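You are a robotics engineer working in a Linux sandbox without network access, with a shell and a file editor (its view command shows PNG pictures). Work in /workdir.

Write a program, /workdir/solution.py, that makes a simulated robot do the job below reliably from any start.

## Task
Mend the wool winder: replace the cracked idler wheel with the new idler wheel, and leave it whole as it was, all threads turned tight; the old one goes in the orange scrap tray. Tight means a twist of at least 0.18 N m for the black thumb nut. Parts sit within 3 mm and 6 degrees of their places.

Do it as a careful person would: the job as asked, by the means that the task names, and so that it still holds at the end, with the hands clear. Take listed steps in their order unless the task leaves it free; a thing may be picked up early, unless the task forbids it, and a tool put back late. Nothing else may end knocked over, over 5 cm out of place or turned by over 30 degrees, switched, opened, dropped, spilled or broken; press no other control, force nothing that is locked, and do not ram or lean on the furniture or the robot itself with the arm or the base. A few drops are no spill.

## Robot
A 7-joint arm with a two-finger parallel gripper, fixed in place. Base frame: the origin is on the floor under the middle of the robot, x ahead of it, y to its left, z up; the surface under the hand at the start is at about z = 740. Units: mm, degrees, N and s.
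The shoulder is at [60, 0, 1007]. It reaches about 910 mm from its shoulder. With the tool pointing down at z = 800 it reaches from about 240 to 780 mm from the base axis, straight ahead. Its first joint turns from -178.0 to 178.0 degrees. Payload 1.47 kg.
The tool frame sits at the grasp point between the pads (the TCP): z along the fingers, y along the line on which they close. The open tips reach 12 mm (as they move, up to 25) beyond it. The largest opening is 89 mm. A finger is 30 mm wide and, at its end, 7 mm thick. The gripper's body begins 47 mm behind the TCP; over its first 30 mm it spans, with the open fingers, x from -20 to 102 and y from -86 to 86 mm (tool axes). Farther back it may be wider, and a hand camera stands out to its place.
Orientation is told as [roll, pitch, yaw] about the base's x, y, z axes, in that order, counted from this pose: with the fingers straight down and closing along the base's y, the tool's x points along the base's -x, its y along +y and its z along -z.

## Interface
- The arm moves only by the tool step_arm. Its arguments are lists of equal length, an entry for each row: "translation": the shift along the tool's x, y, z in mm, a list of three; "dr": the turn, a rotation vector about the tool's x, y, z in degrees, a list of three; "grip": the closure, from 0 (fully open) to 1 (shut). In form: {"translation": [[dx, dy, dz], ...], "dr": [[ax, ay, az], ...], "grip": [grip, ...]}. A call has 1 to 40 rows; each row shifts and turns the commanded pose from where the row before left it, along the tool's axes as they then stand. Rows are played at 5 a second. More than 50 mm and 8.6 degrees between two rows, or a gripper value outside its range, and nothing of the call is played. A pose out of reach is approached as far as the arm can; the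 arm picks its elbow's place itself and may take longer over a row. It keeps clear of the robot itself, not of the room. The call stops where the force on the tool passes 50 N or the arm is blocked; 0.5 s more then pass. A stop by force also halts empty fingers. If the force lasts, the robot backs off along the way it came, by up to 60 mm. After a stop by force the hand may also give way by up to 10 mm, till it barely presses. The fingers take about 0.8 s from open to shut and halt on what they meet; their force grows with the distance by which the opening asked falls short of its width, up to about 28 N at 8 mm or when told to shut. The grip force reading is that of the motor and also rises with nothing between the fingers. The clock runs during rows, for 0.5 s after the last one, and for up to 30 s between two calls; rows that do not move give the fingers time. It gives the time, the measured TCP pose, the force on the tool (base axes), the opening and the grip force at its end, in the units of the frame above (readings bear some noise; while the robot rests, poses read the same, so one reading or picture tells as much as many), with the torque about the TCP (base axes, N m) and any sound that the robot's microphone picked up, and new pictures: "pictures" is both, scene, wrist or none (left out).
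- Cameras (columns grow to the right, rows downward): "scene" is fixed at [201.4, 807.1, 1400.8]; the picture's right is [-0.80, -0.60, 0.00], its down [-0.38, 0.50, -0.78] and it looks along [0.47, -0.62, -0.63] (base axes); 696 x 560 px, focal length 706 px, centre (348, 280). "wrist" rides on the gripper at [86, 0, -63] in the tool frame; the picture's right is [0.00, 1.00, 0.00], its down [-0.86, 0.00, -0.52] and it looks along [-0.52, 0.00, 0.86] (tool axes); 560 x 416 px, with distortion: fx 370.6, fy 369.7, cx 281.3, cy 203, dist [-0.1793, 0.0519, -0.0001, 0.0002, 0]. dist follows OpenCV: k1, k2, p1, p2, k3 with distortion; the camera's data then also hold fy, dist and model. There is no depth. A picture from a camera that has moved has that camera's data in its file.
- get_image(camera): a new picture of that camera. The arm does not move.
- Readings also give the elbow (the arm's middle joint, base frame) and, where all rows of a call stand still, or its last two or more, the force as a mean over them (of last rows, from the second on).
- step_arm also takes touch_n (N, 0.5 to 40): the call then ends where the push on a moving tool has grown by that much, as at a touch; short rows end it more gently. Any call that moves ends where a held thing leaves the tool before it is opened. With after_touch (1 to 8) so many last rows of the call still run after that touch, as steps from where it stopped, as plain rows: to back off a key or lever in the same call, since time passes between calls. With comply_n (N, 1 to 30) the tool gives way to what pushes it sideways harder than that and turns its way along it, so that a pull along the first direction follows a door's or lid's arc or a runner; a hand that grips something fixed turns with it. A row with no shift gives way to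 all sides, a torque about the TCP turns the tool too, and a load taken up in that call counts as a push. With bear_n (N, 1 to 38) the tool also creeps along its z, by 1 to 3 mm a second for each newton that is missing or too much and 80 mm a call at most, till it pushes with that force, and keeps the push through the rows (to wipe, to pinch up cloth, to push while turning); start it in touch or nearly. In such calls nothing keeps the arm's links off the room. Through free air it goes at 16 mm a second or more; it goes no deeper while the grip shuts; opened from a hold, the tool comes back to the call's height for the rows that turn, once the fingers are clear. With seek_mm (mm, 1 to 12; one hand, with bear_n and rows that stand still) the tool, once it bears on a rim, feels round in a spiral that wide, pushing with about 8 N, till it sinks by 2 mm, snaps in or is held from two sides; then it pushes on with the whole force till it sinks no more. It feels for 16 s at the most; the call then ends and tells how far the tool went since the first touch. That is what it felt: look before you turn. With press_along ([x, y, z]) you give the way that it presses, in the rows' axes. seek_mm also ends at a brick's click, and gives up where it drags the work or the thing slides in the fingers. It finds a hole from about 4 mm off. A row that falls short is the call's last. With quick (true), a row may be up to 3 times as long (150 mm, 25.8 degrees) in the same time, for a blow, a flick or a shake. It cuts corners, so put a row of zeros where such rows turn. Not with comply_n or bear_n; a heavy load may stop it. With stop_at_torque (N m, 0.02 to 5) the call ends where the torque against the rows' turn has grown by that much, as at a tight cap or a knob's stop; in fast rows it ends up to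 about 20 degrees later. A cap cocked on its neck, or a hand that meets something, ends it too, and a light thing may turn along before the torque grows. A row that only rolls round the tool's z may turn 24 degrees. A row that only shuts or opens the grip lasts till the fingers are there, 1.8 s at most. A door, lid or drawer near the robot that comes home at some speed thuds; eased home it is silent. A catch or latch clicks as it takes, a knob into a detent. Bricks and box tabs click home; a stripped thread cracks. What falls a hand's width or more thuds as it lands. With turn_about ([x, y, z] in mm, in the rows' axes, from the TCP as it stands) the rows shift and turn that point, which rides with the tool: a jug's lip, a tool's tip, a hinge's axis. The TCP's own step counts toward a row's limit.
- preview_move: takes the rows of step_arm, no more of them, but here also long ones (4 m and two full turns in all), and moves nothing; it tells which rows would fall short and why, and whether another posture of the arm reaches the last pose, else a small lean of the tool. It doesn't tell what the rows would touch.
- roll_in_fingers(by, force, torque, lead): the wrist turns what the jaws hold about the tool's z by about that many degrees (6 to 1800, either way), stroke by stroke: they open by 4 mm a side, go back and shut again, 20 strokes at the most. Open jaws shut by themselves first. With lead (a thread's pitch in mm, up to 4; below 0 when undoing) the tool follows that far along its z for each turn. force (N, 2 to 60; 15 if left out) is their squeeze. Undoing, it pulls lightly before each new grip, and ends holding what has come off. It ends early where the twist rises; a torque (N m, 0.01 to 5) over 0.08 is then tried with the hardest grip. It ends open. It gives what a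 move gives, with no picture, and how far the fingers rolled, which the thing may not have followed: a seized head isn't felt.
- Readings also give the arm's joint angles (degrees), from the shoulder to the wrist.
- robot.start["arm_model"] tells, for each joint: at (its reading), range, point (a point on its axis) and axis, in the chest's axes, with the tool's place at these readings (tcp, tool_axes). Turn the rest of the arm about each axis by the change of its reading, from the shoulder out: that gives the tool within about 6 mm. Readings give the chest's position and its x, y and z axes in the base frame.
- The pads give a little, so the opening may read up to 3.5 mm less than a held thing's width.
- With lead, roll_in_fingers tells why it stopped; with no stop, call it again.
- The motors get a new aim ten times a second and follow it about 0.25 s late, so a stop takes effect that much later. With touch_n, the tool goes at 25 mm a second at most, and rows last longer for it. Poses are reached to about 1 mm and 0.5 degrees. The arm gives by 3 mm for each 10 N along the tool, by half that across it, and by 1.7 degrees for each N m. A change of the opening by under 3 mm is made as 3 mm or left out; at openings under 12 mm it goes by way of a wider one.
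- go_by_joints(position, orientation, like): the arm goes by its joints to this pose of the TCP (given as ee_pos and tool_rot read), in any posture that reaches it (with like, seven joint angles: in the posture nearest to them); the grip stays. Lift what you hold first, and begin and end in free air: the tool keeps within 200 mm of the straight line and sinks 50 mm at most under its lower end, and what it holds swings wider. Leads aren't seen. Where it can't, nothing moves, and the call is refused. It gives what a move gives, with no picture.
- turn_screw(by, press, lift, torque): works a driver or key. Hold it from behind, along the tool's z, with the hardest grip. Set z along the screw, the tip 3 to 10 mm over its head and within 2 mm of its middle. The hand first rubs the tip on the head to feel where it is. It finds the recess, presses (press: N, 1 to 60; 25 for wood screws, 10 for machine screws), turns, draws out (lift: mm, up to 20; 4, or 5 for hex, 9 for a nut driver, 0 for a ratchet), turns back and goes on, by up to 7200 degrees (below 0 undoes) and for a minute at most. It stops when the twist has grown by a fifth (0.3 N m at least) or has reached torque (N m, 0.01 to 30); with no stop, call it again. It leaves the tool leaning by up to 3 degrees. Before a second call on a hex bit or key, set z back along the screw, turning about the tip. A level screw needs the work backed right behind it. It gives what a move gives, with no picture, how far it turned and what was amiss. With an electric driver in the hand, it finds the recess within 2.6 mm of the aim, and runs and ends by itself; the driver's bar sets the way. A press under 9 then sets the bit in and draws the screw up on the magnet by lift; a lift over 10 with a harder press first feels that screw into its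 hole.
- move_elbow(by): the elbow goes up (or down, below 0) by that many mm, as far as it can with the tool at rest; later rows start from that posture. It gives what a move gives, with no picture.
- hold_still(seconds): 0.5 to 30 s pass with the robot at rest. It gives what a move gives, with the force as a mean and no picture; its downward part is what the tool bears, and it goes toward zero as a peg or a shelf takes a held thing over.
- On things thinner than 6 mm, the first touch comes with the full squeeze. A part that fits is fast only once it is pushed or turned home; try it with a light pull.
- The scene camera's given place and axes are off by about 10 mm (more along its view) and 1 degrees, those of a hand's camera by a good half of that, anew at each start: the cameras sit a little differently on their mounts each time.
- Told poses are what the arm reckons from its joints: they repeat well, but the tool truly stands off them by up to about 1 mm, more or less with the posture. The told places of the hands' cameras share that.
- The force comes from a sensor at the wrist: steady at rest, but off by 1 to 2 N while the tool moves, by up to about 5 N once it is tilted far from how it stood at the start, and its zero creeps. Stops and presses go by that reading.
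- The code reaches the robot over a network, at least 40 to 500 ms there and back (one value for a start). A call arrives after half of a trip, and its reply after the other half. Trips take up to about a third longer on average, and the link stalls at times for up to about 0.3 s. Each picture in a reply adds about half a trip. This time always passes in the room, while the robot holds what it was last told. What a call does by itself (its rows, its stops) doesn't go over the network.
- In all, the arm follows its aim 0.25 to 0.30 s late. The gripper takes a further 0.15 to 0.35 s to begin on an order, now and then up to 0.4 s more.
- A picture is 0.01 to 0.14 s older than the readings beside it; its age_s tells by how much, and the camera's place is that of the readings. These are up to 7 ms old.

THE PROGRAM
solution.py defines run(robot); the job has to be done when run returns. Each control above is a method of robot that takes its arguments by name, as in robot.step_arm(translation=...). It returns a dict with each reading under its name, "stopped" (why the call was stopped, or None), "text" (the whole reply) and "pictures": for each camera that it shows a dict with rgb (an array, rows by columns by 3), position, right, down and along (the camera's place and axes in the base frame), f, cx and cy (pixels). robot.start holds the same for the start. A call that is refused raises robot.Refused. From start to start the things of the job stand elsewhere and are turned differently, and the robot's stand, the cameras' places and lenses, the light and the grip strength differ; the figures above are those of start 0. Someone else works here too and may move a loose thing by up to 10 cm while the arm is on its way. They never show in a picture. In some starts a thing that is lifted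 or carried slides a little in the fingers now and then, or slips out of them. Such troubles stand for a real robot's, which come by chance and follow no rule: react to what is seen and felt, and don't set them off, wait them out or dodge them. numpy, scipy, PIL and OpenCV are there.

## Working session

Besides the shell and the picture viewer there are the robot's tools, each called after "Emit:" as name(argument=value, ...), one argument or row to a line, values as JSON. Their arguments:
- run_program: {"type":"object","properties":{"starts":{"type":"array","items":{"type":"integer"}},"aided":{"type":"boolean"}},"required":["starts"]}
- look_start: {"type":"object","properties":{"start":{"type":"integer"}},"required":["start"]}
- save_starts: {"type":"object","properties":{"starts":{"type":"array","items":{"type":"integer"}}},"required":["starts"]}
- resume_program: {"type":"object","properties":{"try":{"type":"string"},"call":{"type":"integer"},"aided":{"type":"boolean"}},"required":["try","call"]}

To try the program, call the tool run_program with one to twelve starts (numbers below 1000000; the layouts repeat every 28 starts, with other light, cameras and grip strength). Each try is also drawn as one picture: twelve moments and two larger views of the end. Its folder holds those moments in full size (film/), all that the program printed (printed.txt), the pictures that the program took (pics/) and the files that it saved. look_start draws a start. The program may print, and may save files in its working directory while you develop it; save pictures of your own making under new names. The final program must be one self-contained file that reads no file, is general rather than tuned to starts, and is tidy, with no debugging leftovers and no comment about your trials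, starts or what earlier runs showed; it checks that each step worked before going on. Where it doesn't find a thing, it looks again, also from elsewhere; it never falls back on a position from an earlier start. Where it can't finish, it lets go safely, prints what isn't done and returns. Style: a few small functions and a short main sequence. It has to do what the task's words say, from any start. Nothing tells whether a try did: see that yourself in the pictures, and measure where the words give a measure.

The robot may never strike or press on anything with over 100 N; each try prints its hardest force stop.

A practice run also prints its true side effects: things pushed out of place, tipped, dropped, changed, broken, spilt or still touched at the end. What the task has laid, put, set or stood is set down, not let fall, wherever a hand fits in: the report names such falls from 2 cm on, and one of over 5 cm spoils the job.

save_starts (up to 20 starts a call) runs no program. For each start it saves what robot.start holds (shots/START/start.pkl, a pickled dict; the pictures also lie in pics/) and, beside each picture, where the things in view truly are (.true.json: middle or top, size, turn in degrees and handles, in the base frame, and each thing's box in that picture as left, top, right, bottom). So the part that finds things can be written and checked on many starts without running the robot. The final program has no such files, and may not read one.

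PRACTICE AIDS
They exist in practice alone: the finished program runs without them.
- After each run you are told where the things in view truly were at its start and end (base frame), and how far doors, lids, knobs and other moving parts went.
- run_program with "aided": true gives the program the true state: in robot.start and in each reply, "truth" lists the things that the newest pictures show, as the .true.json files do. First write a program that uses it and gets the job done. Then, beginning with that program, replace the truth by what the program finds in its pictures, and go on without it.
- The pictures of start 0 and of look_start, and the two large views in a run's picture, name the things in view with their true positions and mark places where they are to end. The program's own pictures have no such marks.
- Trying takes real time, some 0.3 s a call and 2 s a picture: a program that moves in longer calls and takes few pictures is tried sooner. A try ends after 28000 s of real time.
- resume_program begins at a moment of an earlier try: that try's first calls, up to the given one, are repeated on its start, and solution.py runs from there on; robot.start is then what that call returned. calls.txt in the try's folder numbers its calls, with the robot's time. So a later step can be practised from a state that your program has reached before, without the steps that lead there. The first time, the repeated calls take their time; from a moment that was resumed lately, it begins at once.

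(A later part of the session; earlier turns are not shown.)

Emit:
run_program(
  starts=[2,3,7,11,14,15,19,22,23,27,32,38],
  aided=true,
)

```text
start 2: the program ran to its end; ended at 27 s after 12 calls; force stops 0; side effects: none; picture: runs/010_start2/film.png
truly, at the start (base frame, mm): wool winder base middle [676.0, 344.0, 791.0], turned -91.0 degrees; crank wheel middle [678.0, 418.0, 784.0], turned -91.0 degrees; cone spindle middle [675.0, 295.0, 795.0], turned -91.0 degrees; new idler wheel middle [613.0, 639.0, 751.0], turned -66.0 degrees; wheel guard middle [676.0, 344.0, 782.0], turned -91.0 degrees; blue winding cone middle [675.0, 295.0, 850.0], turned -91.0 degrees; black thumb nut middle [676.0, 344.0, 793.0], turned -91.0 degrees; cracked idler wheel middle [676.0, 344.0, 770.0], turned -91.0 degrees; orange scrap tray inside top [659.0, 86.0, 744.0], turned -96.0 degrees; orange scrap tray middle [659.0, 86.0, 755.0], turned -96.0 degrees
truly, at the end (base frame, mm): wool winder base middle [676.0, 344.0, 791.0], turned -91.0 degrees; crank wheel middle [678.0, 418.0, 784.0], turned -91.0 degrees; cone spindle middle [675.0, 295.0, 795.0], turned -91.0 degrees; new idler wheel middle [613.0, 639.0, 751.0], turned -66.0 degrees; wheel guard middle [676.0, 344.0, 782.0], turned -91.0 degrees; blue winding cone middle [675.0, 295.0, 850.0], turned -91.0 degrees; black thumb nut middle [676.0, 344.0, 793.0], turned -91.0 degrees; cracked idler wheel middle [676.0, 344.0, 770.0], turned -91.0 degrees; orange scrap tray inside top [659.0, 86.0, 744.0], turned -96.0 degrees; winder leaflet middle [881.0, 283.0, 873.0], turned -83.0 degrees; orange scrap tray middle [659.0, 86.0, 755.0], turned -96.0 degrees
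  0 start 0  t 0.0 p [437.0, -16.5, 1052.9] r [0.0, -0.1, 0.0] F [-0.3, -0.2, -0.1] Tz 0.0 o 88.7 J7 -148.2 el 1230 
  1 get_image {'camera': 'scene'}
scene winder [668.9 346.7 740. ] -91.66666666666671 0.79850084
  2 step_arm 2  t 3.1 p [436.9, -16.4, 1065.1] r [0.0, -0.1, 0.0] F [0.0, 0.0, 0.1] Tz 0.0 o 88.7 J7 -148.6 el 1233 
  3 move_elbow 0 {'by': 200} t 5.1 p [436.9, -16.2, 1065.1] r [0.0, 0.0, 0.0] F [0.2, -0.1, -0.1] Tz 0.0 o 88.7 J7 -175.2 el 1298 out of reach, approached as far as the arm can: row 1
  4 step_arm 19  t 9.9 p [620.6, 360.6, 1066.0] r [3.8, -3.8, -12.5] F [0.3, 0.2, -0.1] Tz 0.0 o 88.7 J7 -136.5 el 1188 
  5 get_image {'camera': 'wrist'}
   elbow model [ 259.3  128.2 1187.2] [256.1, 133.0, 1188.0] spin -134.96260950597485
  6 step_arm 17  t 15.0 p [681.7, 394.7, 1065.2] r [14.2, 13.9, -100.7] F [0.8, 0.8, 0.6] Tz -0.01 o 88.7 J7 -49.6 el 1177 
  7 get_image {'camera': 'wrist'}
   elbow model [ 265.   129.9 1179.5] [257.9, 143.1, 1176.9] spin -45.04497059554141
  8 step_arm 17  t 20.1 p [717.3, 333.3, 1065.4] r [-14.2, 13.9, 160.1] F [0.5, 0.5, 0.0] Tz -0.01 o 88.7 J7 37.0 el 1171 
  9 get_image {'camera': 'wrist'}
   elbow model [ 277.2  110.3 1178.1] [267.9, 135.1, 1171.2] spin 45.014592077138815
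  10 step_arm 17  t 25.1 p [656.0, 298.6, 1064.5] r [-3.7, -3.9, 71.7] F [0.2, -0.2, 0.2] Tz 0.01 o 88.7 J7 125.4 el 1179 
  11 get_image {'camera': 'wrist'}
   elbow model [ 271.2  105.5 1188.4] [260.9, 136.0, 1179.0] spin 135.01115851358944
  12 get_image {'camera': 'scene'}
real 26.439528703689575 cpu 2.344701571

start 3: the program ran to its end; ended at 21 s after 12 calls; force stops 0; side effects: none; picture: runs/010_start3/film.png
truly, at the start (base frame, mm): wool winder base middle [628.0, -5.0, 791.0], turned -75.0 degrees; crank wheel middle [608.0, 67.0, 784.0], turned -75.0 degrees; cone spindle middle [641.0, -51.0, 795.0], turned -75.0 degrees; new idler wheel middle [585.0, 258.0, 751.0], turned -118.0 degrees; wheel guard middle [628.0, -5.0, 782.0], turned -75.0 degrees; blue winding cone middle [641.0, -51.0, 850.0], turned -75.0 degrees; black thumb nut middle [628.0, -5.0, 793.0], turned -75.0 degrees; cracked idler wheel middle [628.0, -5.0, 770.0], turned -75.0 degrees; orange scrap tray inside top [646.0, -238.0, 744.0], turned -84.0 degrees; orange scrap tray middle [646.0, -238.0, 755.0], turned -84.0 degrees
truly, at the end (base frame, mm): wool winder base middle [628.0, -5.0, 791.0], turned -75.0 degrees; crank wheel middle [608.0, 67.0, 784.0], turned -75.0 degrees; cone spindle middle [641.0, -51.0, 795.0], turned -75.0 degrees; new idler wheel middle [585.0, 258.0, 751.0], turned -118.0 degrees; wheel guard middle [628.0, -5.0, 782.0], turned -75.0 degrees; blue winding cone middle [641.0, -51.0, 850.0], turned -75.0 degrees; black thumb nut middle [628.0, -5.0, 793.0], turned -75.0 degrees; cracked idler wheel middle [628.0, -5.0, 770.0], turned -75.0 degrees; orange scrap tray inside top [646.0, -238.0, 744.0], turned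 -84.0 degrees; winder leaflet middle [874.0, 34.0, 873.0], turned -90.0 degrees; white spares dish middle [585.0, 258.0, 744.0], turned -118.0 degrees; orange scrap tray middle [646.0, -238.0, 755.0], turned -84.0 degrees
  0 start 0  t 0.0 p [393.3, -244.6, 1061.6] r [-0.1, -0.1, -0.1] F [0.0, 0.1, 0.1] Tz 0.0 o 88.8 J7 143.3 el 1304 
  1 get_image {'camera': 'scene'}
scene winder [617.8   8.9 740. ] -75.00000000000003 0.8541205
  2 step_arm 2  t 2.6 p [393.2, -244.5, 1064.8] r [-0.1, -0.1, -0.1] F [0.0, -0.3, -0.2] Tz -0.01 o 88.8 J7 143.3 el 1304 
  3 move_elbow 0 {'by': 200} t 3.6 p [393.2, -244.5, 1064.7] r [-0.1, -0.1, -0.1] F [0.0, -0.3, -0.2] Tz -0.02 o 88.8 J7 143.3 el 1304 out of reach, approached as far as the arm can: row 1
  4 step_arm 14  t 7.1 p [583.4, -26.8, 1064.8] r [0.1, 0.2, 41.8] F [-0.1, -0.3, -0.1] Tz -0.02 o 88.8 J7 137.5 el 1287 
  5 get_image {'camera': 'wrist'}
   elbow model [ 158.6   -5.  1287.8] [158.2, -17.1, 1287.0] spin 135.08069830715857
  6 step_arm 18  t 11.6 p [653.3, -25.5, 1065.3] r [0.0, 0.1, 132.6] F [-0.4, -0.2, -0.2] Tz -0.01 o 88.8 J7 52.2 el 1246 
  7 get_image {'camera': 'wrist'}
   elbow model [ 231.8   -7.3 1250. ] [233.0, -42.9, 1246.0] spin 44.98167829710532
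  8 step_arm 17  t 15.9 p [652.2, 44.6, 1065.4] r [0.0, -0.2, -130.6] F [-0.3, -0.3, -0.1] Tz -0.01 o 88.8 J7 -33.4 el 1238 
  9 get_image {'camera': 'wrist'}
   elbow model [ 232.7   13.2 1249.2] [243.2, -43.0, 1238.0] spin -45.02791221042781
  10 step_arm 17  t 20.2 p [581.7, 44.1, 1065.1] r [-0.1, -0.1, -40.1] F [0.0, 0.1, 0.3] Tz -0.02 o 88.8 J7 -121.5 el 1276 
  11 get_image {'camera': 'wrist'}
   elbow model [ 156.9    8.3 1288.4] [171.0, -65.0, 1276.0] spin -135.02043557252307
  12 get_image {'camera': 'scene'}
real 22.181697607040405 cpu 2.373736861

start 7: the program ran to its end; ended at 24 s after 12 calls; force stops 0; side effects: none; picture: runs/010_start7/film.png
truly, at the start (base frame, mm): wool winder base middle [678.0, 75.0, 791.0], turned -86.0 degrees; crank wheel middle [673.0, 150.0, 784.0], turned -86.0 degrees; cone spindle middle [682.0, 27.0, 795.0], turned -86.0 degrees; new idler wheel middle [650.0, 335.0, 751.0], turned -96.0 degrees; wheel guard middle [678.0, 75.0, 782.0], turned -86.0 degrees; blue winding cone middle [682.0, 27.0, 850.0], turned -86.0 degrees; black thumb nut middle [678.0, 75.0, 793.0], turned -86.0 degrees; cracked idler wheel middle [678.0, 75.0, 770.0], turned -86.0 degrees; orange scrap tray inside top [665.0, -248.0, 744.0], turned -72.0 degrees
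truly, at the end (base frame, mm): wool winder base middle [678.0, 75.0, 791.0], turned -86.0 degrees; crank wheel middle [673.0, 150.0, 784.0], turned -86.0 degrees; cone spindle middle [682.0, 27.0, 795.0], turned -86.0 degrees; new idler wheel middle [650.0, 335.0, 751.0], turned -96.0 degrees; wheel guard middle [678.0, 75.0, 782.0], turned -86.0 degrees; blue winding cone middle [682.0, 27.0, 850.0], turned -86.0 degrees; black thumb nut middle [678.0, 75.0, 793.0], turned -86.0 degrees; cracked idler wheel middle [678.0, 75.0, 770.0], turned -86.0 degrees; orange scrap tray inside top [665.0, -248.0, 744.0], turned -72.0 degrees; winder leaflet middle [914.0, 92.0, 873.0], turned -89.0 degrees; white spares dish middle [650.0, 335.0, 744.0], turned -96.0 degrees; orange scrap tray middle [665.0, -248.0, 755.0], turned -72.0 degrees
  0 start 0  t 0.0 p [363.1, -286.8, 1102.7] r [-0.1, 0.0, 0.0] F [-0.1, 0.1, -0.1] Tz 0.0 o 88.8 J7 138.3 el 1304 
  1 get_image {'camera': 'scene'}
scene winder [695.6  20.  740. ] -86.66666666666673 0.7899819
  2 step_arm 2  t 2.8 p [363.2, -286.7, 1102.6] r [-0.1, 0.0, 0.0] F [0.0, 0.2, 0.0] Tz 0.0 o 88.8 J7 138.3 el 1304 mean force: [-0.01, -0.01, -0.06]
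  3 move_elbow 0 {'by': 200} t 4.0 p [363.2, -286.7, 1102.7] r [-0.1, 0.0, 0.0] F [0.2, -0.1, -0.1] Tz 0.0 o 88.8 J7 138.3 el 1304 out of reach, approached as far as the arm can: row 1
  4 step_arm 19  t 8.5 p [661.7, -16.2, 1064.4] r [0.3, -0.3, 43.2] F [-0.2, 0.0, -0.3] Tz 0.0 o 88.8 J7 137.4 el 1243 
  5 get_image {'camera': 'wrist'}
   elbow model [ 241.5   -5.4 1242.9] [241.1, -17.2, 1242.8] spin 135.07709440971124
  6 step_arm 18  t 13.4 p [732.0, -14.6, 1064.8] r [-4.6, 4.8, 133.6] F [-0.3, 0.1, -0.1] Tz 0.0 o 88.8 J7 49.8 el 1187 
  7 get_image {'camera': 'wrist'}
   elbow model [ 295.3   -4.9 1189.3] [296.1, -21.0, 1187.1] spin 44.98874285300032
  8 step_arm 18  t 18.2 p [730.2, 56.8, 1064.8] r [4.5, 4.4, -129.9] F [-0.2, 0.1, 0.1] Tz 0.0 o 88.8 J7 -37.0 el 1178 
  9 get_image {'camera': 'wrist'}
   elbow model [ 298.4   20.3 1184.1] [304.0, -5.0, 1178.0] spin -45.02482521912995
  10 step_arm 18  t 23.1 p [659.4, 53.6, 1065.2] r [-0.1, -0.1, -39.9] F [-0.3, -0.2, -0.1] Tz 0.0 o 88.8 J7 -120.9 el 1226 
  11 get_image {'camera': 'wrist'}
   elbow model [ 240.9   16.4 1242.9] [256.0, -48.1, 1226.0] spin -134.99699245584551
  12 get_image {'camera': 'scene'}
real 22.60665249824524 cpu 2.280384128

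start 11: the program ran to its end; ended at 23 s after 12 calls; force stops 0; side effects: none; picture: runs/010_start11/film.png
truly, at the start (base frame, mm): wool winder base middle [538.0, 158.0, 791.0], turned 104.0 degrees; crank wheel middle [556.0, 85.0, 784.0], turned 104.0 degrees; cone spindle middle [526.0, 205.0, 795.0], turned 104.0 degrees; new idler wheel middle [622.0, -98.0, 751.0], turned 118.0 degrees; wheel guard middle [538.0, 158.0, 782.0], turned 104.0 degrees; blue winding cone middle [526.0, 205.0, 850.0], turned 104.0 degrees; black thumb nut middle [538.0, 158.0, 793.0], turned 104.0 degrees; orange scrap tray inside top [568.0, 448.0, 744.0], turned 113.0 degrees; winder leaflet middle [337.0, 298.0, 873.0], turned 91.0 degrees
truly, at the end (base frame, mm): wool winder base middle [538.0, 158.0, 791.0], turned 104.0 degrees; crank wheel middle [556.0, 85.0, 784.0], turned 104.0 degrees; cone spindle middle [526.0, 205.0, 795.0], turned 104.0 degrees; new idler wheel middle [622.0, -98.0, 751.0], turned 118.0 degrees; wheel guard middle [538.0, 158.0, 782.0], turned 104.0 degrees; blue winding cone middle [526.0, 205.0, 850.0], turned 104.0 degrees; black thumb nut middle [538.0, 158.0, 793.0], turned 104.0 degrees; cracked idler wheel middle [538.0, 158.0, 770.0], turned 104.0 degrees; orange scrap tray inside top [568.0, 448.0, 744.0], turned 113.0 degrees; winder leaflet middle [337.0, 298.0, 873.0], turned 91.0 degrees; white spares dish middle [622.0, -98.0, 744.0], turned 118.0 degrees
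  0 start 0  t 0.0 p [177.8, 321.0, 1055.3] r [-0.1, 0.0, 0.0] F [0.0, 0.0, 0.0] Tz 0.0 o 88.9 J7 -111.6 el 1292 
  1 get_image {'camera': 'scene'}
scene winder [557.8 140.  740. ] 101.66666666666667 0.9191233
  2 step_arm 2  t 2.9 p [177.7, 320.9, 1065.1] r [-0.1, 0.0, 0.0] F [-0.4, -0.1, -0.8] Tz -0.01 o 88.9 J7 -111.6 el 1292 
  3 move_elbow 0 {'by': 200} t 4.0 p [177.7, 320.9, 1064.8] r [-0.1, 0.0, 0.0] F [-0.3, -0.1, -0.8] Tz 0.0 o 88.9 J7 -111.6 el 1292 out of reach, approached as far as the arm can: row 1
  4 step_arm 18  t 8.4 p [514.5, 164.6, 1064.6] r [-0.1, 0.2, -25.1] F [-0.1, 0.2, -0.6] Tz 0.0 o 88.9 J7 -135.4 el 1299 
  5 get_image {'camera': 'wrist'}
   elbow model [ 114.    19.5 1299.1] [113.0, 21.0, 1299.0] spin -134.99760132269353
  6 step_arm 18  t 13.2 p [582.4, 183.4, 1065.3] r [-0.3, 0.0, -115.6] F [-0.3, 0.0, -0.2] Tz 0.01 o 88.9 J7 -51.2 el 1272 
  7 get_image {'camera': 'wrist'}
   elbow model [ 182.2   42.7 1275.1] [173.0, 73.0, 1272.0] spin -45.01657734791014
  8 step_arm 17  t 17.8 p [601.0, 115.2, 1065.1] r [-0.1, 0.0, 147.2] F [-0.2, 0.2, -0.4] Tz 0.0 o 88.9 J7 35.3 el 1269 
  9 get_image {'camera': 'wrist'}
   elbow model [ 184.8   26.5 1276. ] [178.0, 77.0, 1269.0] spin 44.946293407193465
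  10 step_arm 17  t 22.5 p [533.2, 96.8, 1064.4] r [-0.1, 0.0, 56.3] F [0.1, 0.4, -0.2] Tz 0.0 o 88.9 J7 134.5 el 1299 
  11 get_image {'camera': 'wrist'}
   elbow model [ 114.7   11.2 1299.4] [114.1, 15.9, 1298.8] spin 135.0783554979824
  12 get_image {'camera': 'scene'}
real 25.100475072860718 cpu 2.446465595

start 14: the program ran to its end; ended at 21 s after 12 calls; force stops 0; side effects: none; picture: runs/010_start14/film.png
truly, at the start (base frame, mm): wool winder base middle [608.0, 290.0, 791.0], turned 142.0 degrees; crank wheel middle [667.0, 245.0, 784.0], turned 142.0 degrees; cone spindle middle [570.0, 320.0, 795.0], turned 142.0 degrees; new idler wheel middle [817.0, 158.0, 751.0], turned 105.0 degrees; wheel guard middle [608.0, 290.0, 782.0], turned 142.0 degrees; blue winding cone middle [570.0, 320.0, 850.0], turned 142.0 degrees; black thumb nut middle [608.0, 290.0, 793.0], turned 142.0 degrees; cracked idler wheel middle [608.0, 290.0, 770.0], turned 142.0 degrees; orange scrap tray inside top [417.0, 562.0, 744.0], turned 133.0 degrees; orange scrap tray middle [417.0, 562.0, 755.0], turned 133.0 degrees
truly, at the end (base frame, mm): wool winder base middle [608.0, 290.0, 791.0], turned 142.0 degrees; crank wheel middle [667.0, 245.0, 784.0], turned 142.0 degrees; cone spindle middle [570.0, 320.0, 795.0], turned 142.0 degrees; new idler wheel middle [817.0, 158.0, 751.0], turned 105.0 degrees; wheel guard middle [608.0, 290.0, 782.0], turned 142.0 degrees; blue winding cone middle [570.0, 320.0, 850.0], turned 142.0 degrees; black thumb nut middle [608.0, 290.0, 793.0], turned 142.0 degrees; cracked idler wheel middle [608.0, 290.0, 770.0], turned 142.0 degrees; orange scrap tray inside top [417.0, 562.0, 744.0],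 turned 133.0 degrees; winder leaflet middle [471.0, 152.0, 873.0], turned 136.0 degrees; white spares dish middle [817.0, 158.0, 744.0], turned 105.0 degrees
  0 start 0  t 0.0 p [223.8, 477.6, 1073.9] r [0.0, 0.0, 0.0] F [0.0, 0.0, 0.1] Tz 0.0 o 88.9 J7 -108.9 el 1294 
  1 get_image {'camera': 'scene'}
scene winder [615.6 226.7 740. ] 143.33333333333334 0.80061686
  2 step_arm 2  t 2.6 p [223.6, 477.7, 1074.0] r [0.0, 0.0, 0.0] F [-0.1, 0.1, 0.3] Tz 0.0 o 88.9 J7 -108.9 el 1294 mean force: [0.07, 0.0, 0.04]
  3 move_elbow 0 {'by': 200} t 3.5 p [223.6, 477.7, 1074.0] r [0.0, 0.0, 0.0] F [0.1, 0.0, 0.1] Tz 0.0 o 88.9 J7 -108.9 el 1294 out of reach, approached as far as the arm can: row 1
  4 step_arm 19  t 7.9 p [569.9, 245.6, 1064.8] r [-0.1, 0.2, -19.1] F [-0.1, 0.4, 0.3] Tz 0.0 o 88.9 J7 -139.5 el 1267 
  5 get_image {'camera': 'wrist'}
   elbow model [ 188.4   61.8 1268.4] [179.1, 82.0, 1267.1] spin -135.05453690173374
  6 step_arm 18  t 12.3 p [634.8, 273.4, 1064.8] r [0.0, 0.0, -109.7] F [0.3, 0.6, 0.6] Tz -0.01 o 88.9 J7 -51.8 el 1193 
  7 get_image {'camera': 'wrist'}
   elbow model [ 266.2   98.1 1198. ] [258.1, 121.0, 1192.9] spin -44.958656337026255
  8 step_arm 18  t 16.6 p [661.8, 207.2, 1065.0] r [0.0, -0.1, 153.9] F [0.3, 0.2, 0.3] Tz 0.0 o 88.9 J7 34.8 el 1187 
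  9 get_image {'camera': 'wrist'}
   elbow model [ 276.6   74.4 1197.2] [270.2, 110.1, 1187.1] spin 45.029581843350925
  10 step_arm 17  t 20.8 p [596.5, 180.2, 1065.3] r [-0.1, -0.1, 63.8] F [0.0, 0.3, 0.1] Tz 0.0 o 88.9 J7 116.4 el 1242 
  11 get_image {'camera': 'wrist'}
   elbow model [ 193.5   44.9 1269.3] [178.0, 139.1, 1242.0] spin 134.92988499592255
  12 get_image {'camera': 'scene'}
real 22.285640239715576 cpu 2.383513347

start 15: the program ran to its end; ended at 21 s after 12 calls; force stops 0; side effects: none; picture: runs/010_start15/film.png
truly, at the start (base frame, mm): wool winder base middle [507.0, 396.0, 791.0], turned 155.0 degrees; crank wheel middle [575.0, 364.0, 784.0], turned 155.0 degrees; cone spindle middle [463.0, 416.0, 795.0], turned 155.0 degrees; new idler wheel middle [777.0, 209.0, 751.0], turned 116.0 degrees; wheel guard middle [507.0, 396.0, 782.0], turned 155.0 degrees; blue winding cone middle [463.0, 416.0, 850.0], turned 155.0 degrees; black thumb nut middle [507.0, 396.0, 793.0], turned 155.0 degrees; cracked idler wheel middle [507.0, 396.0, 770.0], turned 155.0 degrees; orange scrap tray inside top [348.0, 572.0, 744.0], turned 120.0 degrees; winder leaflet middle [378.0, 217.0, 873.0], turned 136.0 degrees; orange scrap tray middle [348.0, 572.0, 755.0], turned 120.0 degrees
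truly, at the end (base frame, mm): wool winder base middle [507.0, 396.0, 791.0], turned 155.0 degrees; crank wheel middle [575.0, 364.0, 784.0], turned 155.0 degrees; cone spindle middle [463.0, 416.0, 795.0], turned 155.0 degrees; new idler wheel middle [777.0, 209.0, 751.0], turned 116.0 degrees; wheel guard middle [507.0, 396.0, 782.0], turned 155.0 degrees; blue winding cone middle [463.0, 416.0, 850.0], turned 155.0 degrees; black thumb nut middle [507.0, 396.0, 793.0], turned 155.0 degrees; cracked idler wheel middle [507.0, 396.0, 770.0], turned 155.0 degrees; orange scrap tray inside top [348.0, 572.0, 744.0], turned 120.0 degrees; winder leaflet middle [378.0, 217.0, 873.0], turned 136.0 degrees; orange scrap tray middle [348.0, 572.0, 755.0], turned 120.0 degrees; white spares dish middle [777.0, 209.0, 744.0], turned 116.0 degrees
  0 start 0  t 0.0 p [420.0, 330.2, 1019.1] r [0.0, 0.0, 0.0] F [-0.1, 0.0, 0.0] Tz 0.0 o 88.7 J7 -137.4 el 1298 
  1 get_image {'camera': 'scene'}
scene winder [517.8 417.8 740. ] 153.33333333333334 0.68891865
  2 step_arm 4  t 3.1 p [419.5, 330.0, 1065.0] r [0.0, 0.0, 0.0] F [-0.1, -0.2, 0.0] Tz 0.0 o 88.7 J7 -137.4 el 1298 
  3 move_elbow 0 {'by': 200} t 4.2 p [419.5, 330.0, 1064.9] r [0.0, 0.0, 0.0] F [0.0, -0.1, 0.1] Tz 0.0 o 88.7 J7 -137.4 el 1298 out of reach, approached as far as the arm can: row 1
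  4 step_arm 8  t 6.5 p [468.2, 420.6, 1064.7] r [0.0, 0.0, 0.9] F [-0.3, 0.3, 0.0] Tz 0.0 o 88.7 J7 -134.1 el 1256 
  5 get_image {'camera': 'wrist'}
   elbow model [ 173.9  117.3 1255.8] [176.9, 114.2, 1256.2] spin -135.0128493278549
  6 step_arm 18  t 11.2 p [520.9, 467.5, 1064.7] r [2.5, 2.6, -89.6] F [0.1, 0.0, 0.1] Tz 0.0 o 88.7 J7 -46.6 el 1192 
  7 get_image {'camera': 'wrist'}
   elbow model [ 223.8  165.9 1192.1] [219.8, 170.2, 1191.9] spin -44.98079490663029
  8 step_arm 18  t 15.8 p [568.3, 415.5, 1065.8] r [-2.3, 2.5, 174.0] F [-0.1, 0.1, 0.0] Tz -0.01 o 88.7 J7 40.7 el 1187 
  9 get_image {'camera': 'wrist'}
   elbow model [ 242.4  149.4 1188.8] [234.0, 160.9, 1187.0] spin 45.06402336587139
  10 step_arm 17  t 20.3 p [515.3, 367.9, 1065.9] r [-0.2, -0.2, 83.9] F [0.3, 0.1, 0.1] Tz -0.01 o 88.7 J7 125.7 el 1250 
  11 get_image {'camera': 'wrist'}
   elbow model [ 185.6  101.5 1257.1] [158.9, 141.0, 1249.9] spin 135.01196938372976
  12 get_image {'camera': 'scene'}
real 20.231216192245483 cpu 2.338443657

start 19: the program ran to its end; ended at 27 s after 12 calls; force stops 0; side effects: none; picture: runs/010_start19/film.png
truly, at the start (base frame, mm): wool winder base middle [573.0, 328.0, 791.0], turned 120.0 degrees; crank wheel middle [610.0, 264.0, 784.0], turned 120.0 degrees; cone spindle middle [549.0, 370.0, 795.0], turned 120.0 degrees; new idler wheel middle [856.0, 240.0, 751.0], turned 117.0 degrees; wheel guard middle [573.0, 328.0, 782.0], turned 120.0 degrees; blue winding cone middle [549.0, 370.0, 850.0], turned 120.0 degrees; black thumb nut middle [573.0, 328.0, 793.0], turned 120.0 degrees; cracked idler wheel middle [573.0, 328.0, 770.0], turned 120.0 degrees; orange scrap tray inside top [415.0, 514.0, 744.0],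 turned 134.0 degrees; orange scrap tray middle [415.0, 514.0, 755.0], turned 134.0 degrees
truly, at the end (base frame, mm): wool winder base middle [573.0, 328.0, 791.0], turned 120.0 degrees; crank wheel middle [610.0, 264.0, 784.0], turned 120.0 degrees; cone spindle middle [549.0, 370.0, 795.0], turned 120.0 degrees; new idler wheel middle [856.0, 240.0, 751.0], turned 117.0 degrees; wheel guard middle [573.0, 328.0, 782.0], turned 120.0 degrees; blue winding cone middle [549.0, 370.0, 850.0], turned 120.0 degrees; black thumb nut middle [573.0, 328.0, 793.0], turned 120.0 degrees; cracked idler wheel middle [573.0, 328.0, 770.0], turned 120.0 degrees; orange scrap tray inside top [415.0, 514.0, 744.0], turned 134.0 degrees; winder leaflet middle [427.0, 173.0, 873.0], turned 136.0 degrees; orange scrap tray middle [415.0, 514.0, 755.0], turned 134.0 degrees; white spares dish middle [856.0, 240.0, 744.0], turned 117.0 degrees
  0 start 0  t 0.0 p [128.1, 491.0, 1070.6] r [0.0, 0.0, 0.0] F [-0.1, -0.1, 0.1] Tz 0.0 o 88.8 J7 -97.8 el 1297 
  1 get_image {'camera': 'scene'}
scene winder [571.1 326.7 740. ] 121.66666666666666 0.85265833
  2 step_arm 2  t 3.1 p [127.8, 491.0, 1070.6] r [0.0, 0.0, 0.0] F [0.0, -0.1, 0.0] Tz 0.0 o 88.8 J7 -97.8 el 1297 mean force: [0.0, -0.05, 0.03]
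  3 move_elbow 0 {'by': 200} t 4.5 p [127.8, 491.0, 1070.6] r [0.0, 0.0, 0.0] F [0.1, -0.1, 0.0] Tz 0.0 o 88.8 J7 -97.8 el 1297 out of reach, approached as far as the arm can: row 1
  4 step_arm 19  t 9.3 p [522.5, 336.8, 1065.4] r [-0.1, 0.2, -8.9] F [-0.1, -0.1, 0.5] Tz 0.0 o 88.8 J7 -139.4 el 1263 
  5 get_image {'camera': 'wrist'}
   elbow model [ 180.7   87.8 1264.6] [167.8, 105.9, 1263.0] spin -135.01123377119427
  6 step_arm 17  t 14.4 p [581.9, 375.5, 1065.1] r [0.6, 0.5, -99.3] F [-0.1, 0.0, 0.0] Tz -0.01 o 88.8 J7 -52.1 el 1187 
  7 get_image {'camera': 'wrist'}
   elbow model [ 249.4  136.4 1191.9] [238.0, 157.0, 1187.1] spin -44.988862879649
  8 step_arm 17  t 19.6 p [619.8, 315.6, 1064.9] r [-0.4, 0.6, 164.3] F [-0.2, -0.1, 0.5] Tz 0.01 o 88.8 J7 34.7 el 1182 
  9 get_image {'camera': 'wrist'}
   elbow model [ 263.1  114.8 1192. ] [251.0, 147.0, 1182.0] spin 45.0333096165498
  10 step_arm 18  t 24.9 p [560.2, 277.8, 1065.4] r [-0.3, -0.2, 74.0] F [0.0, -0.2, 0.1] Tz 0.0 o 88.8 J7 116.7 el 1239 
  11 get_image {'camera': 'wrist'}
   elbow model [ 188.1   71.2 1266.1] [156.9, 159.9, 1238.9] spin 135.01420368625475
  12 get_image {'camera': 'scene'}
real 21.79999542236328 cpu 2.28385526

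start 22: the program ran to its end; ended at 22 s after 12 calls; force stops 0; side effects: none; picture: runs/010_start22/film.png
truly, at the start (base frame, mm): wool winder base middle [600.0, 122.0, 791.0], turned 92.0 degrees; crank wheel middle [603.0, 47.0, 784.0], turned 92.0 degrees; cone spindle middle [598.0, 170.0, 795.0], turned 92.0 degrees; new idler wheel middle [639.0, -191.0, 751.0], turned 62.0 degrees; wheel guard middle [600.0, 122.0, 782.0], turned 92.0 degrees; blue winding cone middle [598.0, 170.0, 850.0], turned 92.0 degrees; black thumb nut middle [600.0, 122.0, 793.0], turned 92.0 degrees; cracked idler wheel middle [600.0, 122.0, 770.0], turned 92.0 degrees; orange scrap tray inside top [597.0, 399.0, 744.0], turned 104.0 degrees; winder leaflet middle [416.0, 70.0, 873.0], turned 90.0 degrees; orange scrap tray middle [597.0, 399.0, 755.0], turned 104.0 degrees
truly, at the end (base frame, mm): wool winder base middle [600.0, 122.0, 791.0], turned 92.0 degrees; crank wheel middle [603.0, 47.0, 784.0], turned 92.0 degrees; cone spindle middle [598.0, 170.0, 795.0], turned 92.0 degrees; new idler wheel middle [639.0, -191.0, 751.0], turned 62.0 degrees; wheel guard middle [600.0, 122.0, 782.0], turned 92.0 degrees; blue winding cone middle [598.0, 170.0, 850.0], turned 92.0 degrees; black thumb nut middle [600.0, 122.0, 793.0], turned 92.0 degrees; cracked idler wheel middle [600.0, 122.0, 770.0], turned 92.0 degrees; orange scrap tray inside top [597.0, 399.0, 744.0], turned 104.0 degrees; winder leaflet middle [416.0, 70.0, 873.0], turned 90.0 degrees; white spares dish middle [639.0, -191.0, 744.0], turned 62.0 degrees
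  0 start 0  t 0.0 p [391.8, 246.6, 1058.1] r [0.0, 0.0, 0.0] F [0.0, 0.0, 0.0] Tz 0.0 o 88.8 J7 -142.0 el 1304 
  1 get_image {'camera': 'scene'}
scene winder [566.7 115.6 740. ] 93.33333333333333 0.8477301
  2 step_arm 2  t 2.9 p [391.7, 246.5, 1065.2] r [0.0, 0.0, 0.0] F [-0.4, 0.0, -0.3] Tz 0.0 o 88.8 J7 -142.0 el 1304 
  3 move_elbow 0 {'by': 200} t 4.0 p [391.7, 246.5, 1065.0] r [0.0, 0.0, 0.0] F [-0.3, 0.1, -0.3] Tz 0.0 o 88.8 J7 -142.0 el 1304 out of reach, approached as far as the arm can: row 1
  4 step_arm 9  t 6.7 p [524.3, 142.3, 1065.2] r [-0.2, -0.1, -28.0] F [-0.3, -0.2, 0.1] Tz 0.0 o 88.8 J7 -135.2 el 1299 
  5 get_image {'camera': 'wrist'}
   elbow model [ 116.5   17.4 1298.8] [115.9, 19.1, 1299.1] spin -134.9881260050701
  6 step_arm 17  t 11.5 p [593.3, 157.7, 1064.9] r [0.0, 0.0, -118.7] F [-0.2, 0.0, 0.1] Tz 0.0 o 88.8 J7 -48.6 el 1273 
  7 get_image {'camera': 'wrist'}
   elbow model [ 185.7   37.2 1274.3] [180.8, 56.1, 1273.1] spin -44.94802072629785
  8 step_arm 18  t 16.4 p [609.6, 89.4, 1065.1] r [-0.1, 0.0, 144.2] F [-0.3, 0.1, -0.3] Tz 0.0 o 88.8 J7 38.1 el 1271 
  9 get_image {'camera': 'wrist'}
   elbow model [ 189.8   21.  1274.1] [185.9, 57.9, 1270.9] spin 45.011717219331736
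  10 step_arm 17  t 21.1 p [539.8, 73.9, 1064.9] r [0.0, -0.1, 53.5] F [-0.3, -0.3, -0.1] Tz 0.0 o 88.8 J7 134.5 el 1299 
  11 get_image {'camera': 'wrist'}
   elbow model [ 117.6    8.8 1298.9] [117.1, 13.0, 1299.1] spin 135.0768043132246
  12 get_image {'camera': 'scene'}
real 20.096544981002808 cpu 2.245633274

start 23: the program ran to its end; ended at 21 s after 12 calls; force stops 0; side effects: none; picture: runs/010_start23/film.png
truly, at the start (base frame, mm): wool winder base middle [625.0, 21.0, 791.0], turned 104.0 degrees; crank wheel middle [643.0, -51.0, 784.0], turned 104.0 degrees; cone spindle middle [614.0, 68.0, 795.0], turned 104.0 degrees; new idler wheel middle [749.0, -212.0, 751.0], turned 124.0 degrees; wheel guard middle [625.0, 21.0, 782.0], turned 104.0 degrees; blue winding cone middle [614.0, 68.0, 850.0], turned 104.0 degrees; black thumb nut middle [625.0, 21.0, 793.0], turned 104.0 degrees; cracked idler wheel middle [625.0, 21.0, 770.0], turned 104.0 degrees; orange scrap tray inside top [653.0, 282.0, 744.0], turned 83.0 degrees; winder leaflet middle [420.0, -10.0, 873.0], turned 90.0 degrees
truly, at the end (base frame, mm): wool winder base middle [625.0, 21.0, 791.0], turned 104.0 degrees; crank wheel middle [643.0, -51.0, 784.0], turned 104.0 degrees; cone spindle middle [614.0, 68.0, 795.0], turned 104.0 degrees; new idler wheel middle [749.0, -212.0, 751.0], turned 124.0 degrees; wheel guard middle [625.0, 21.0, 782.0], turned 104.0 degrees; blue winding cone middle [614.0, 68.0, 850.0], turned 104.0 degrees; black thumb nut middle [625.0, 21.0, 793.0], turned 104.0 degrees; cracked idler wheel middle [625.0, 21.0, 770.0], turned 104.0 degrees; orange scrap tray inside top [653.0, 282.0, 744.0], turned 83.0 degrees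; winder leaflet middle [420.0, -10.0, 873.0], turned 90.0 degrees; orange scrap tray middle [653.0, 282.0, 755.0], turned 83.0 degrees; white spares dish middle [749.0, -212.0, 744.0], turned 124.0 degrees
  0 start 0  t 0.0 p [430.0, -316.3, 1067.3] r [0.0, 0.0, 0.0] F [0.1, -0.1, -0.2] Tz 0.0 o 88.8 J7 139.5 el 1299 
  1 get_image {'camera': 'scene'}
scene winder [662.2  42.2 740. ] 105.00000000000001 0.72012514
  2 step_arm 2  t 2.4 p [430.0, -316.3, 1067.4] r [0.0, 0.0, 0.0] F [0.1, 0.1, -0.1] Tz 0.0 o 88.8 J7 139.5 el 1299 mean force: [0.12, -0.03, -0.02]
  3 move_elbow 0 {'by': 200} t 3.3 p [430.0, -316.3, 1067.4] r [0.0, 0.0, 0.0] F [0.3, 0.0, 0.0] Tz 0.0 o 88.8 J7 139.5 el 1299 out of reach, approached as far as the arm can: row 1
  4 step_arm 17  t 7.3 p [630.0, 4.6, 1064.5] r [0.1, 0.1, 45.4] F [-0.1, 0.0, 0.4] Tz 0.0 o 88.8 J7 138.9 el 1265 
  5 get_image {'camera': 'wrist'}
   elbow model [ 206.5    1.2 1266.2] [207.1, -18.9, 1265.0] spin 135.0187417031664
  6 step_arm 18  t 11.6 p [700.3, 9.5, 1064.8] r [-0.2, 0.2, 136.0] F [0.1, 0.3, 0.4] Tz 0.0 o 88.8 J7 52.0 el 1188 
  7 get_image {'camera': 'wrist'}
   elbow model [ 292.8    3.5 1192.6] [296.0, -20.1, 1187.8] spin 44.95490298178146
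  8 step_arm 18  t 16.0 p [694.9, 79.9, 1065.3] r [0.0, 0.2, -127.7] F [-0.2, 0.1, 0.3] Tz 0.01 o 88.8 J7 -35.7 el 1183 
  9 get_image {'camera': 'wrist'}
   elbow model [ 291.7   28.9 1191.7] [300.0, -0.2, 1183.1] spin -45.03816851660169
  10 step_arm 17  t 20.3 p [624.4, 75.3, 1064.2] r [0.1, -0.2, -37.5] F [-0.2, 0.3, 0.6] Tz 0.0 o 88.8 J7 -117.0 el 1242 
  11 get_image {'camera': 'wrist'}
   elbow model [ 202.8   19.1 1267.5] [228.9, -69.0, 1242.1] spin -134.97026344706214
  12 get_image {'camera': 'scene'}
real 19.10211992263794 cpu 2.339846467

start 27: the program ran to its end; ended at 22 s after 12 calls; force stops 0; side effects: none; picture: runs/010_start27/film.png
truly, at the start (base frame, mm): wool winder base middle [656.0, 325.0, 791.0], turned -95.0 degrees; crank wheel middle [662.0, 400.0, 784.0], turned -95.0 degrees; cone spindle middle [652.0, 277.0, 795.0], turned -95.0 degrees; new idler wheel middle [635.0, 644.0, 751.0], turned -83.0 degrees; wheel guard middle [656.0, 325.0, 782.0], turned -95.0 degrees; blue winding cone middle [652.0, 277.0, 850.0], turned -95.0 degrees; black thumb nut middle [656.0, 325.0, 793.0], turned -95.0 degrees; cracked idler wheel middle [656.0, 325.0, 770.0], turned -95.0 degrees; orange scrap tray inside top [612.0, 71.0, 744.0], turned -97.0 degrees
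truly, at the end (base frame, mm): wool winder base middle [656.0, 325.0, 791.0], turned -95.0 degrees; crank wheel middle [662.0, 400.0, 784.0], turned -95.0 degrees; cone spindle middle [652.0, 277.0, 795.0], turned -95.0 degrees; new idler wheel middle [635.0, 644.0, 751.0], turned -83.0 degrees; wheel guard middle [656.0, 325.0, 782.0], turned -95.0 degrees; blue winding cone middle [652.0, 277.0, 850.0], turned -95.0 degrees; black thumb nut middle [656.0, 325.0, 793.0], turned -95.0 degrees; cracked idler wheel middle [656.0, 325.0, 770.0], turned -95.0 degrees; orange scrap tray inside top [612.0, 71.0, 744.0], turned -97.0 degrees; winder leaflet middle [856.0, 385.0, 873.0], turned -89.0 degrees; orange scrap tray middle [612.0, 71.0, 755.0], turned -97.0 degrees
  0 start 0  t 0.0 p [249.0, 339.1, 1113.2] r [0.0, 0.0, 0.0] F [0.0, 0.1, -0.1] Tz 0.0 o 88.9 J7 -119.2 el 1303 
  1 get_image {'camera': 'scene'}
scene winder [657.8 322.2 740. ] -98.33333333333329 0.75433046
  2 step_arm 2  t 2.7 p [248.8, 339.2, 1113.2] r [0.0, 0.0, -0.1] F [-0.1, 0.0, 0.0] Tz 0.0 o 88.9 J7 -119.2 el 1303 mean force: [0.0, 0.03, 0.01]
  3 move_elbow 0 {'by': 200} t 3.6 p [248.8, 339.2, 1113.2] r [0.0, 0.0, -0.1] F [0.0, 0.1, 0.0] Tz 0.0 o 88.9 J7 -119.2 el 1303 out of reach, approached as far as the arm can: row 1
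  4 step_arm 17  t 7.9 p [610.4, 337.7, 1065.6] r [1.0, -0.6, -13.2] F [0.0, 0.1, 0.1] Tz 0.0 o 88.9 J7 -137.6 el 1189 
  5 get_image {'camera': 'wrist'}
   elbow model [ 261.2  122.9 1188.8] [257.0, 129.2, 1189.1] spin -135.0821440635674
  6 step_arm 17  t 12.2 p [671.7, 369.8, 1065.0] r [11.0, 10.5, -102.8] F [-0.1, -0.3, -0.4] Tz 0.01 o 88.9 J7 -51.0 el 1178 
  7 get_image {'camera': 'wrist'}
   elbow model [ 265.8  124.8 1182.2] [257.2, 142.9, 1178.2] spin -45.00939388335365
  8 step_arm 17  t 16.6 p [705.6, 308.0, 1064.7] r [-10.8, 10.6, 159.4] F [-0.1, -0.1, -0.5] Tz 0.0 o 88.9 J7 36.7 el 1174 
  9 get_image {'camera': 'wrist'}
   elbow model [ 278.4  104.2 1180.4] [268.9, 130.1, 1174.0] spin 45.02995226519472
  10 step_arm 18  t 21.1 p [643.1, 274.3, 1065.2] r [-0.9, -0.9, 70.2] F [-0.1, 0.0, -0.2] Tz 0.0 o 88.9 J7 123.8 el 1181 
  11 get_image {'camera': 'wrist'}
   elbow model [ 269.7   98.6 1193.9] [261.0, 135.1, 1181.1] spin 135.0000431711174
  12 get_image {'camera': 'scene'}
real 20.076101541519165 cpu 2.304224236

start 32: the program ran to its end; ended at 22 s after 12 calls; force stops 0; side effects: none; picture: runs/010_start32/film.png
truly, at the start (base frame, mm): wool winder base middle [690.0, 312.0, 791.0], turned -71.0 degrees; crank wheel middle [666.0, 383.0, 784.0], turned -71.0 degrees; cone spindle middle [706.0, 266.0, 795.0], turned -71.0 degrees; new idler wheel middle [632.0, 562.0, 751.0], turned -73.0 degrees; wheel guard middle [690.0, 312.0, 782.0], turned -71.0 degrees; blue winding cone middle [706.0, 266.0, 850.0], turned -71.0 degrees; black thumb nut middle [690.0, 312.0, 793.0], turned -71.0 degrees; cracked idler wheel middle [690.0, 312.0, 770.0], turned -71.0 degrees; orange scrap tray inside top [674.0, 61.0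, 744.0], turned -115.0 degrees
truly, at the end (base frame, mm): wool winder base middle [690.0, 312.0, 791.0], turned -71.0 degrees; crank wheel middle [666.0, 383.0, 784.0], turned -71.0 degrees; cone spindle middle [706.0, 266.0, 795.0], turned -71.0 degrees; new idler wheel middle [632.0, 562.0, 751.0], turned -73.0 degrees; wheel guard middle [690.0, 312.0, 782.0], turned -71.0 degrees; blue winding cone middle [706.0, 266.0, 850.0], turned -71.0 degrees; black thumb nut middle [690.0, 312.0, 793.0], turned -71.0 degrees; cracked idler wheel middle [690.0, 312.0, 770.0], turned -71.0 degrees; orange scrap tray inside top [674.0, 61.0, 744.0], turned -115.0 degrees; orange scrap tray middle [674.0, 61.0, 755.0], turned -115.0 degrees; winder leaflet middle [916.0, 303.0, 873.0], turned -95.0 degrees
  0 start 0  t 0.0 p [306.8, 315.8, 1037.5] r [0.0, 0.0, 0.0] F [0.0, -0.2, 0.0] Tz 0.0 o 88.9 J7 -128.2 el 1304 
  1 get_image {'camera': 'scene'}
scene winder [655.6 286.7 740. ] -68.33333333333334 0.7285559
  2 step_arm 3  t 2.8 p [306.4, 315.6, 1064.7] r [0.0, 0.0, 0.0] F [0.0, 0.0, 0.1] Tz 0.0 o 88.9 J7 -128.2 el 1303 
  3 move_elbow 0 {'by': 200} t 3.9 p [306.4, 315.6, 1064.6] r [0.0, 0.0, 0.0] F [0.1, -0.2, 0.1] Tz 0.0 o 88.9 J7 -128.2 el 1303 out of reach, approached as far as the arm can: row 1
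  4 step_arm 16  t 7.8 p [608.7, 303.4, 1064.4] r [0.0, 0.1, -15.9] F [0.2, -0.2, 0.0] Tz -0.01 o 88.9 J7 -137.1 el 1214 
  5 get_image {'camera': 'wrist'}
   elbow model [ 247.4  103.5 1213.9] [244.0, 109.8, 1214.1] spin -135.0479676909793
  6 step_arm 18  t 12.4 p [672.9, 333.6, 1065.6] r [8.3, 7.8, -106.0] F [0.3, -0.1, -0.1] Tz 0.01 o 88.9 J7 -50.1 el 1178 
  7 get_image {'camera': 'wrist'}
   elbow model [ 272.3  116.1 1180.4] [265.0, 132.1, 1177.8] spin -44.96215112535587
  8 step_arm 17  t 17.1 p [702.8, 270.0, 1065.0] r [-8.2, 8.4, 157.2] F [0.6, 0.4, 0.0] Tz 0.0 o 88.9 J7 37.0 el 1180 
  9 get_image {'camera': 'wrist'}
   elbow model [ 279.    92.3 1186.3] [271.1, 118.8, 1180.0] spin 44.994309021821266
  10 step_arm 17  t 21.5 p [638.8, 239.3, 1065.9] r [0.2, -0.2, 67.4] F [0.4, 0.0, 0.0] Tz -0.01 o 88.9 J7 122.7 el 1200 
  11 get_image {'camera': 'wrist'}
   elbow model [ 257.2   81.1 1214.8] [246.1, 129.0, 1200.1] spin 135.01856698720928
  12 get_image {'camera': 'scene'}
real 20.77854061126709 cpu 2.218269415

start 38: the program ran to its end; ended at 23 s after 12 calls; force stops 0; side effects: none; picture: runs/010_start38/film.png
truly, at the start (base frame, mm): wool winder base middle [643.0, 359.0, 791.0], turned -68.0 degrees; crank wheel middle [616.0, 428.0, 784.0], turned -68.0 degrees; cone spindle middle [661.0, 314.0, 795.0], turned -68.0 degrees; new idler wheel middle [629.0, 581.0, 751.0], turned -98.0 degrees; wheel guard middle [643.0, 359.0, 782.0], turned -68.0 degrees; blue winding cone middle [661.0, 314.0, 850.0], turned -68.0 degrees; black thumb nut middle [643.0, 359.0, 793.0], turned -68.0 degrees; cracked idler wheel middle [643.0, 359.0, 770.0], turned -68.0 degrees; orange scrap tray inside top [614.0, 74.0, 744.0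], turned -67.0 degrees; orange scrap tray middle [614.0, 74.0, 755.0], turned -67.0 degrees
truly, at the end (base frame, mm): wool winder base middle [643.0, 359.0, 791.0], turned -68.0 degrees; crank wheel middle [616.0, 428.0, 784.0], turned -68.0 degrees; cone spindle middle [661.0, 314.0, 795.0], turned -68.0 degrees; new idler wheel middle [629.0, 581.0, 751.0], turned -98.0 degrees; wheel guard middle [643.0, 359.0, 782.0], turned -68.0 degrees; blue winding cone middle [661.0, 314.0, 850.0], turned -68.0 degrees; black thumb nut middle [643.0, 359.0, 793.0], turned -68.0 degrees; cracked idler wheel middle [643.0, 359.0, 770.0], turned -68.0 degrees; winder leaflet middle [866.0, 350.0, 873.0], turned -89.0 degrees; white spares dish middle [629.0, 581.0, 744.0], turned -98.0 degrees; orange scrap tray middle [614.0, 74.0, 755.0], turned -67.0 degrees
  0 start 0  t 0.0 p [390.3, 32.9, 1062.3] r [0.0, 0.0, 0.0] F [0.0, -0.1, 0.0] Tz 0.0 o 89.0 J7 -140.5 el 1228 
  1 get_image {'camera': 'scene'}
scene winder [651.1 413.3 740. ] 180.0 0.7183675
  2 step_arm 2  t 2.6 p [390.2, 33.0, 1064.7] r [0.0, 0.0, 0.0] F [0.0, -0.2, 0.1] Tz 0.0 o 89.0 J7 -140.6 el 1228 
  3 move_elbow 0 {'by': 200} t 4.2 p [390.2, 33.2, 1064.2] r [0.0, 0.1, 0.0] F [0.0, 0.2, -0.1] Tz 0.0 o 89.0 J7 -164.7 el 1285 out of reach, approached as far as the arm can: row 1
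  4 step_arm 20  t 8.9 p [602.4, 421.4, 1065.6] r [6.8, -6.7, -7.5] F [0.1, -0.4, -0.1] Tz 0.01 o 89.0 J7 -136.6 el 1187 
  5 get_image {'camera': 'wrist'}
   elbow model [ 247.7  145.8 1186.3] [243.9, 150.2, 1186.9] spin -135.01627541167704
  6 step_arm 17  t 13.3 p [659.8, 461.7, 1065.4] r [17.8, 16.7, -94.7] F [0.3, -0.3, 0.1] Tz 0.01 o 89.0 J7 -49.6 el 1173 
  7 get_image {'camera': 'wrist'}
   elbow model [ 254.2  149.9 1175.6] [246.0, 162.9, 1173.0] spin -45.02372666055519
  8 step_arm 17  t 17.7 p [699.6, 404.5, 1066.2] r [-17.3, 16.8, 164.7] F [0.1, 0.2, 0.0] Tz -0.01 o 89.0 J7 37.0 el 1166 
  9 get_image {'camera': 'wrist'}
   elbow model [ 268.9  132.5 1172.7] [258.1, 156.0, 1166.0] spin 45.01096043682293
  10 step_arm 17  t 22.1 p [642.7, 364.4, 1065.5] r [-6.8, -6.7, 77.4] F [0.0, -0.2, 0.1] Tz 0.0 o 89.0 J7 125.6 el 1176 
  11 get_image {'camera': 'wrist'}
   elbow model [ 262.   126.4 1185.4] [250.1, 154.9, 1175.9] spin 135.0056746236991
  12 get_image {'camera': 'scene'}
real 21.327683925628662 cpu 2.290378034
```

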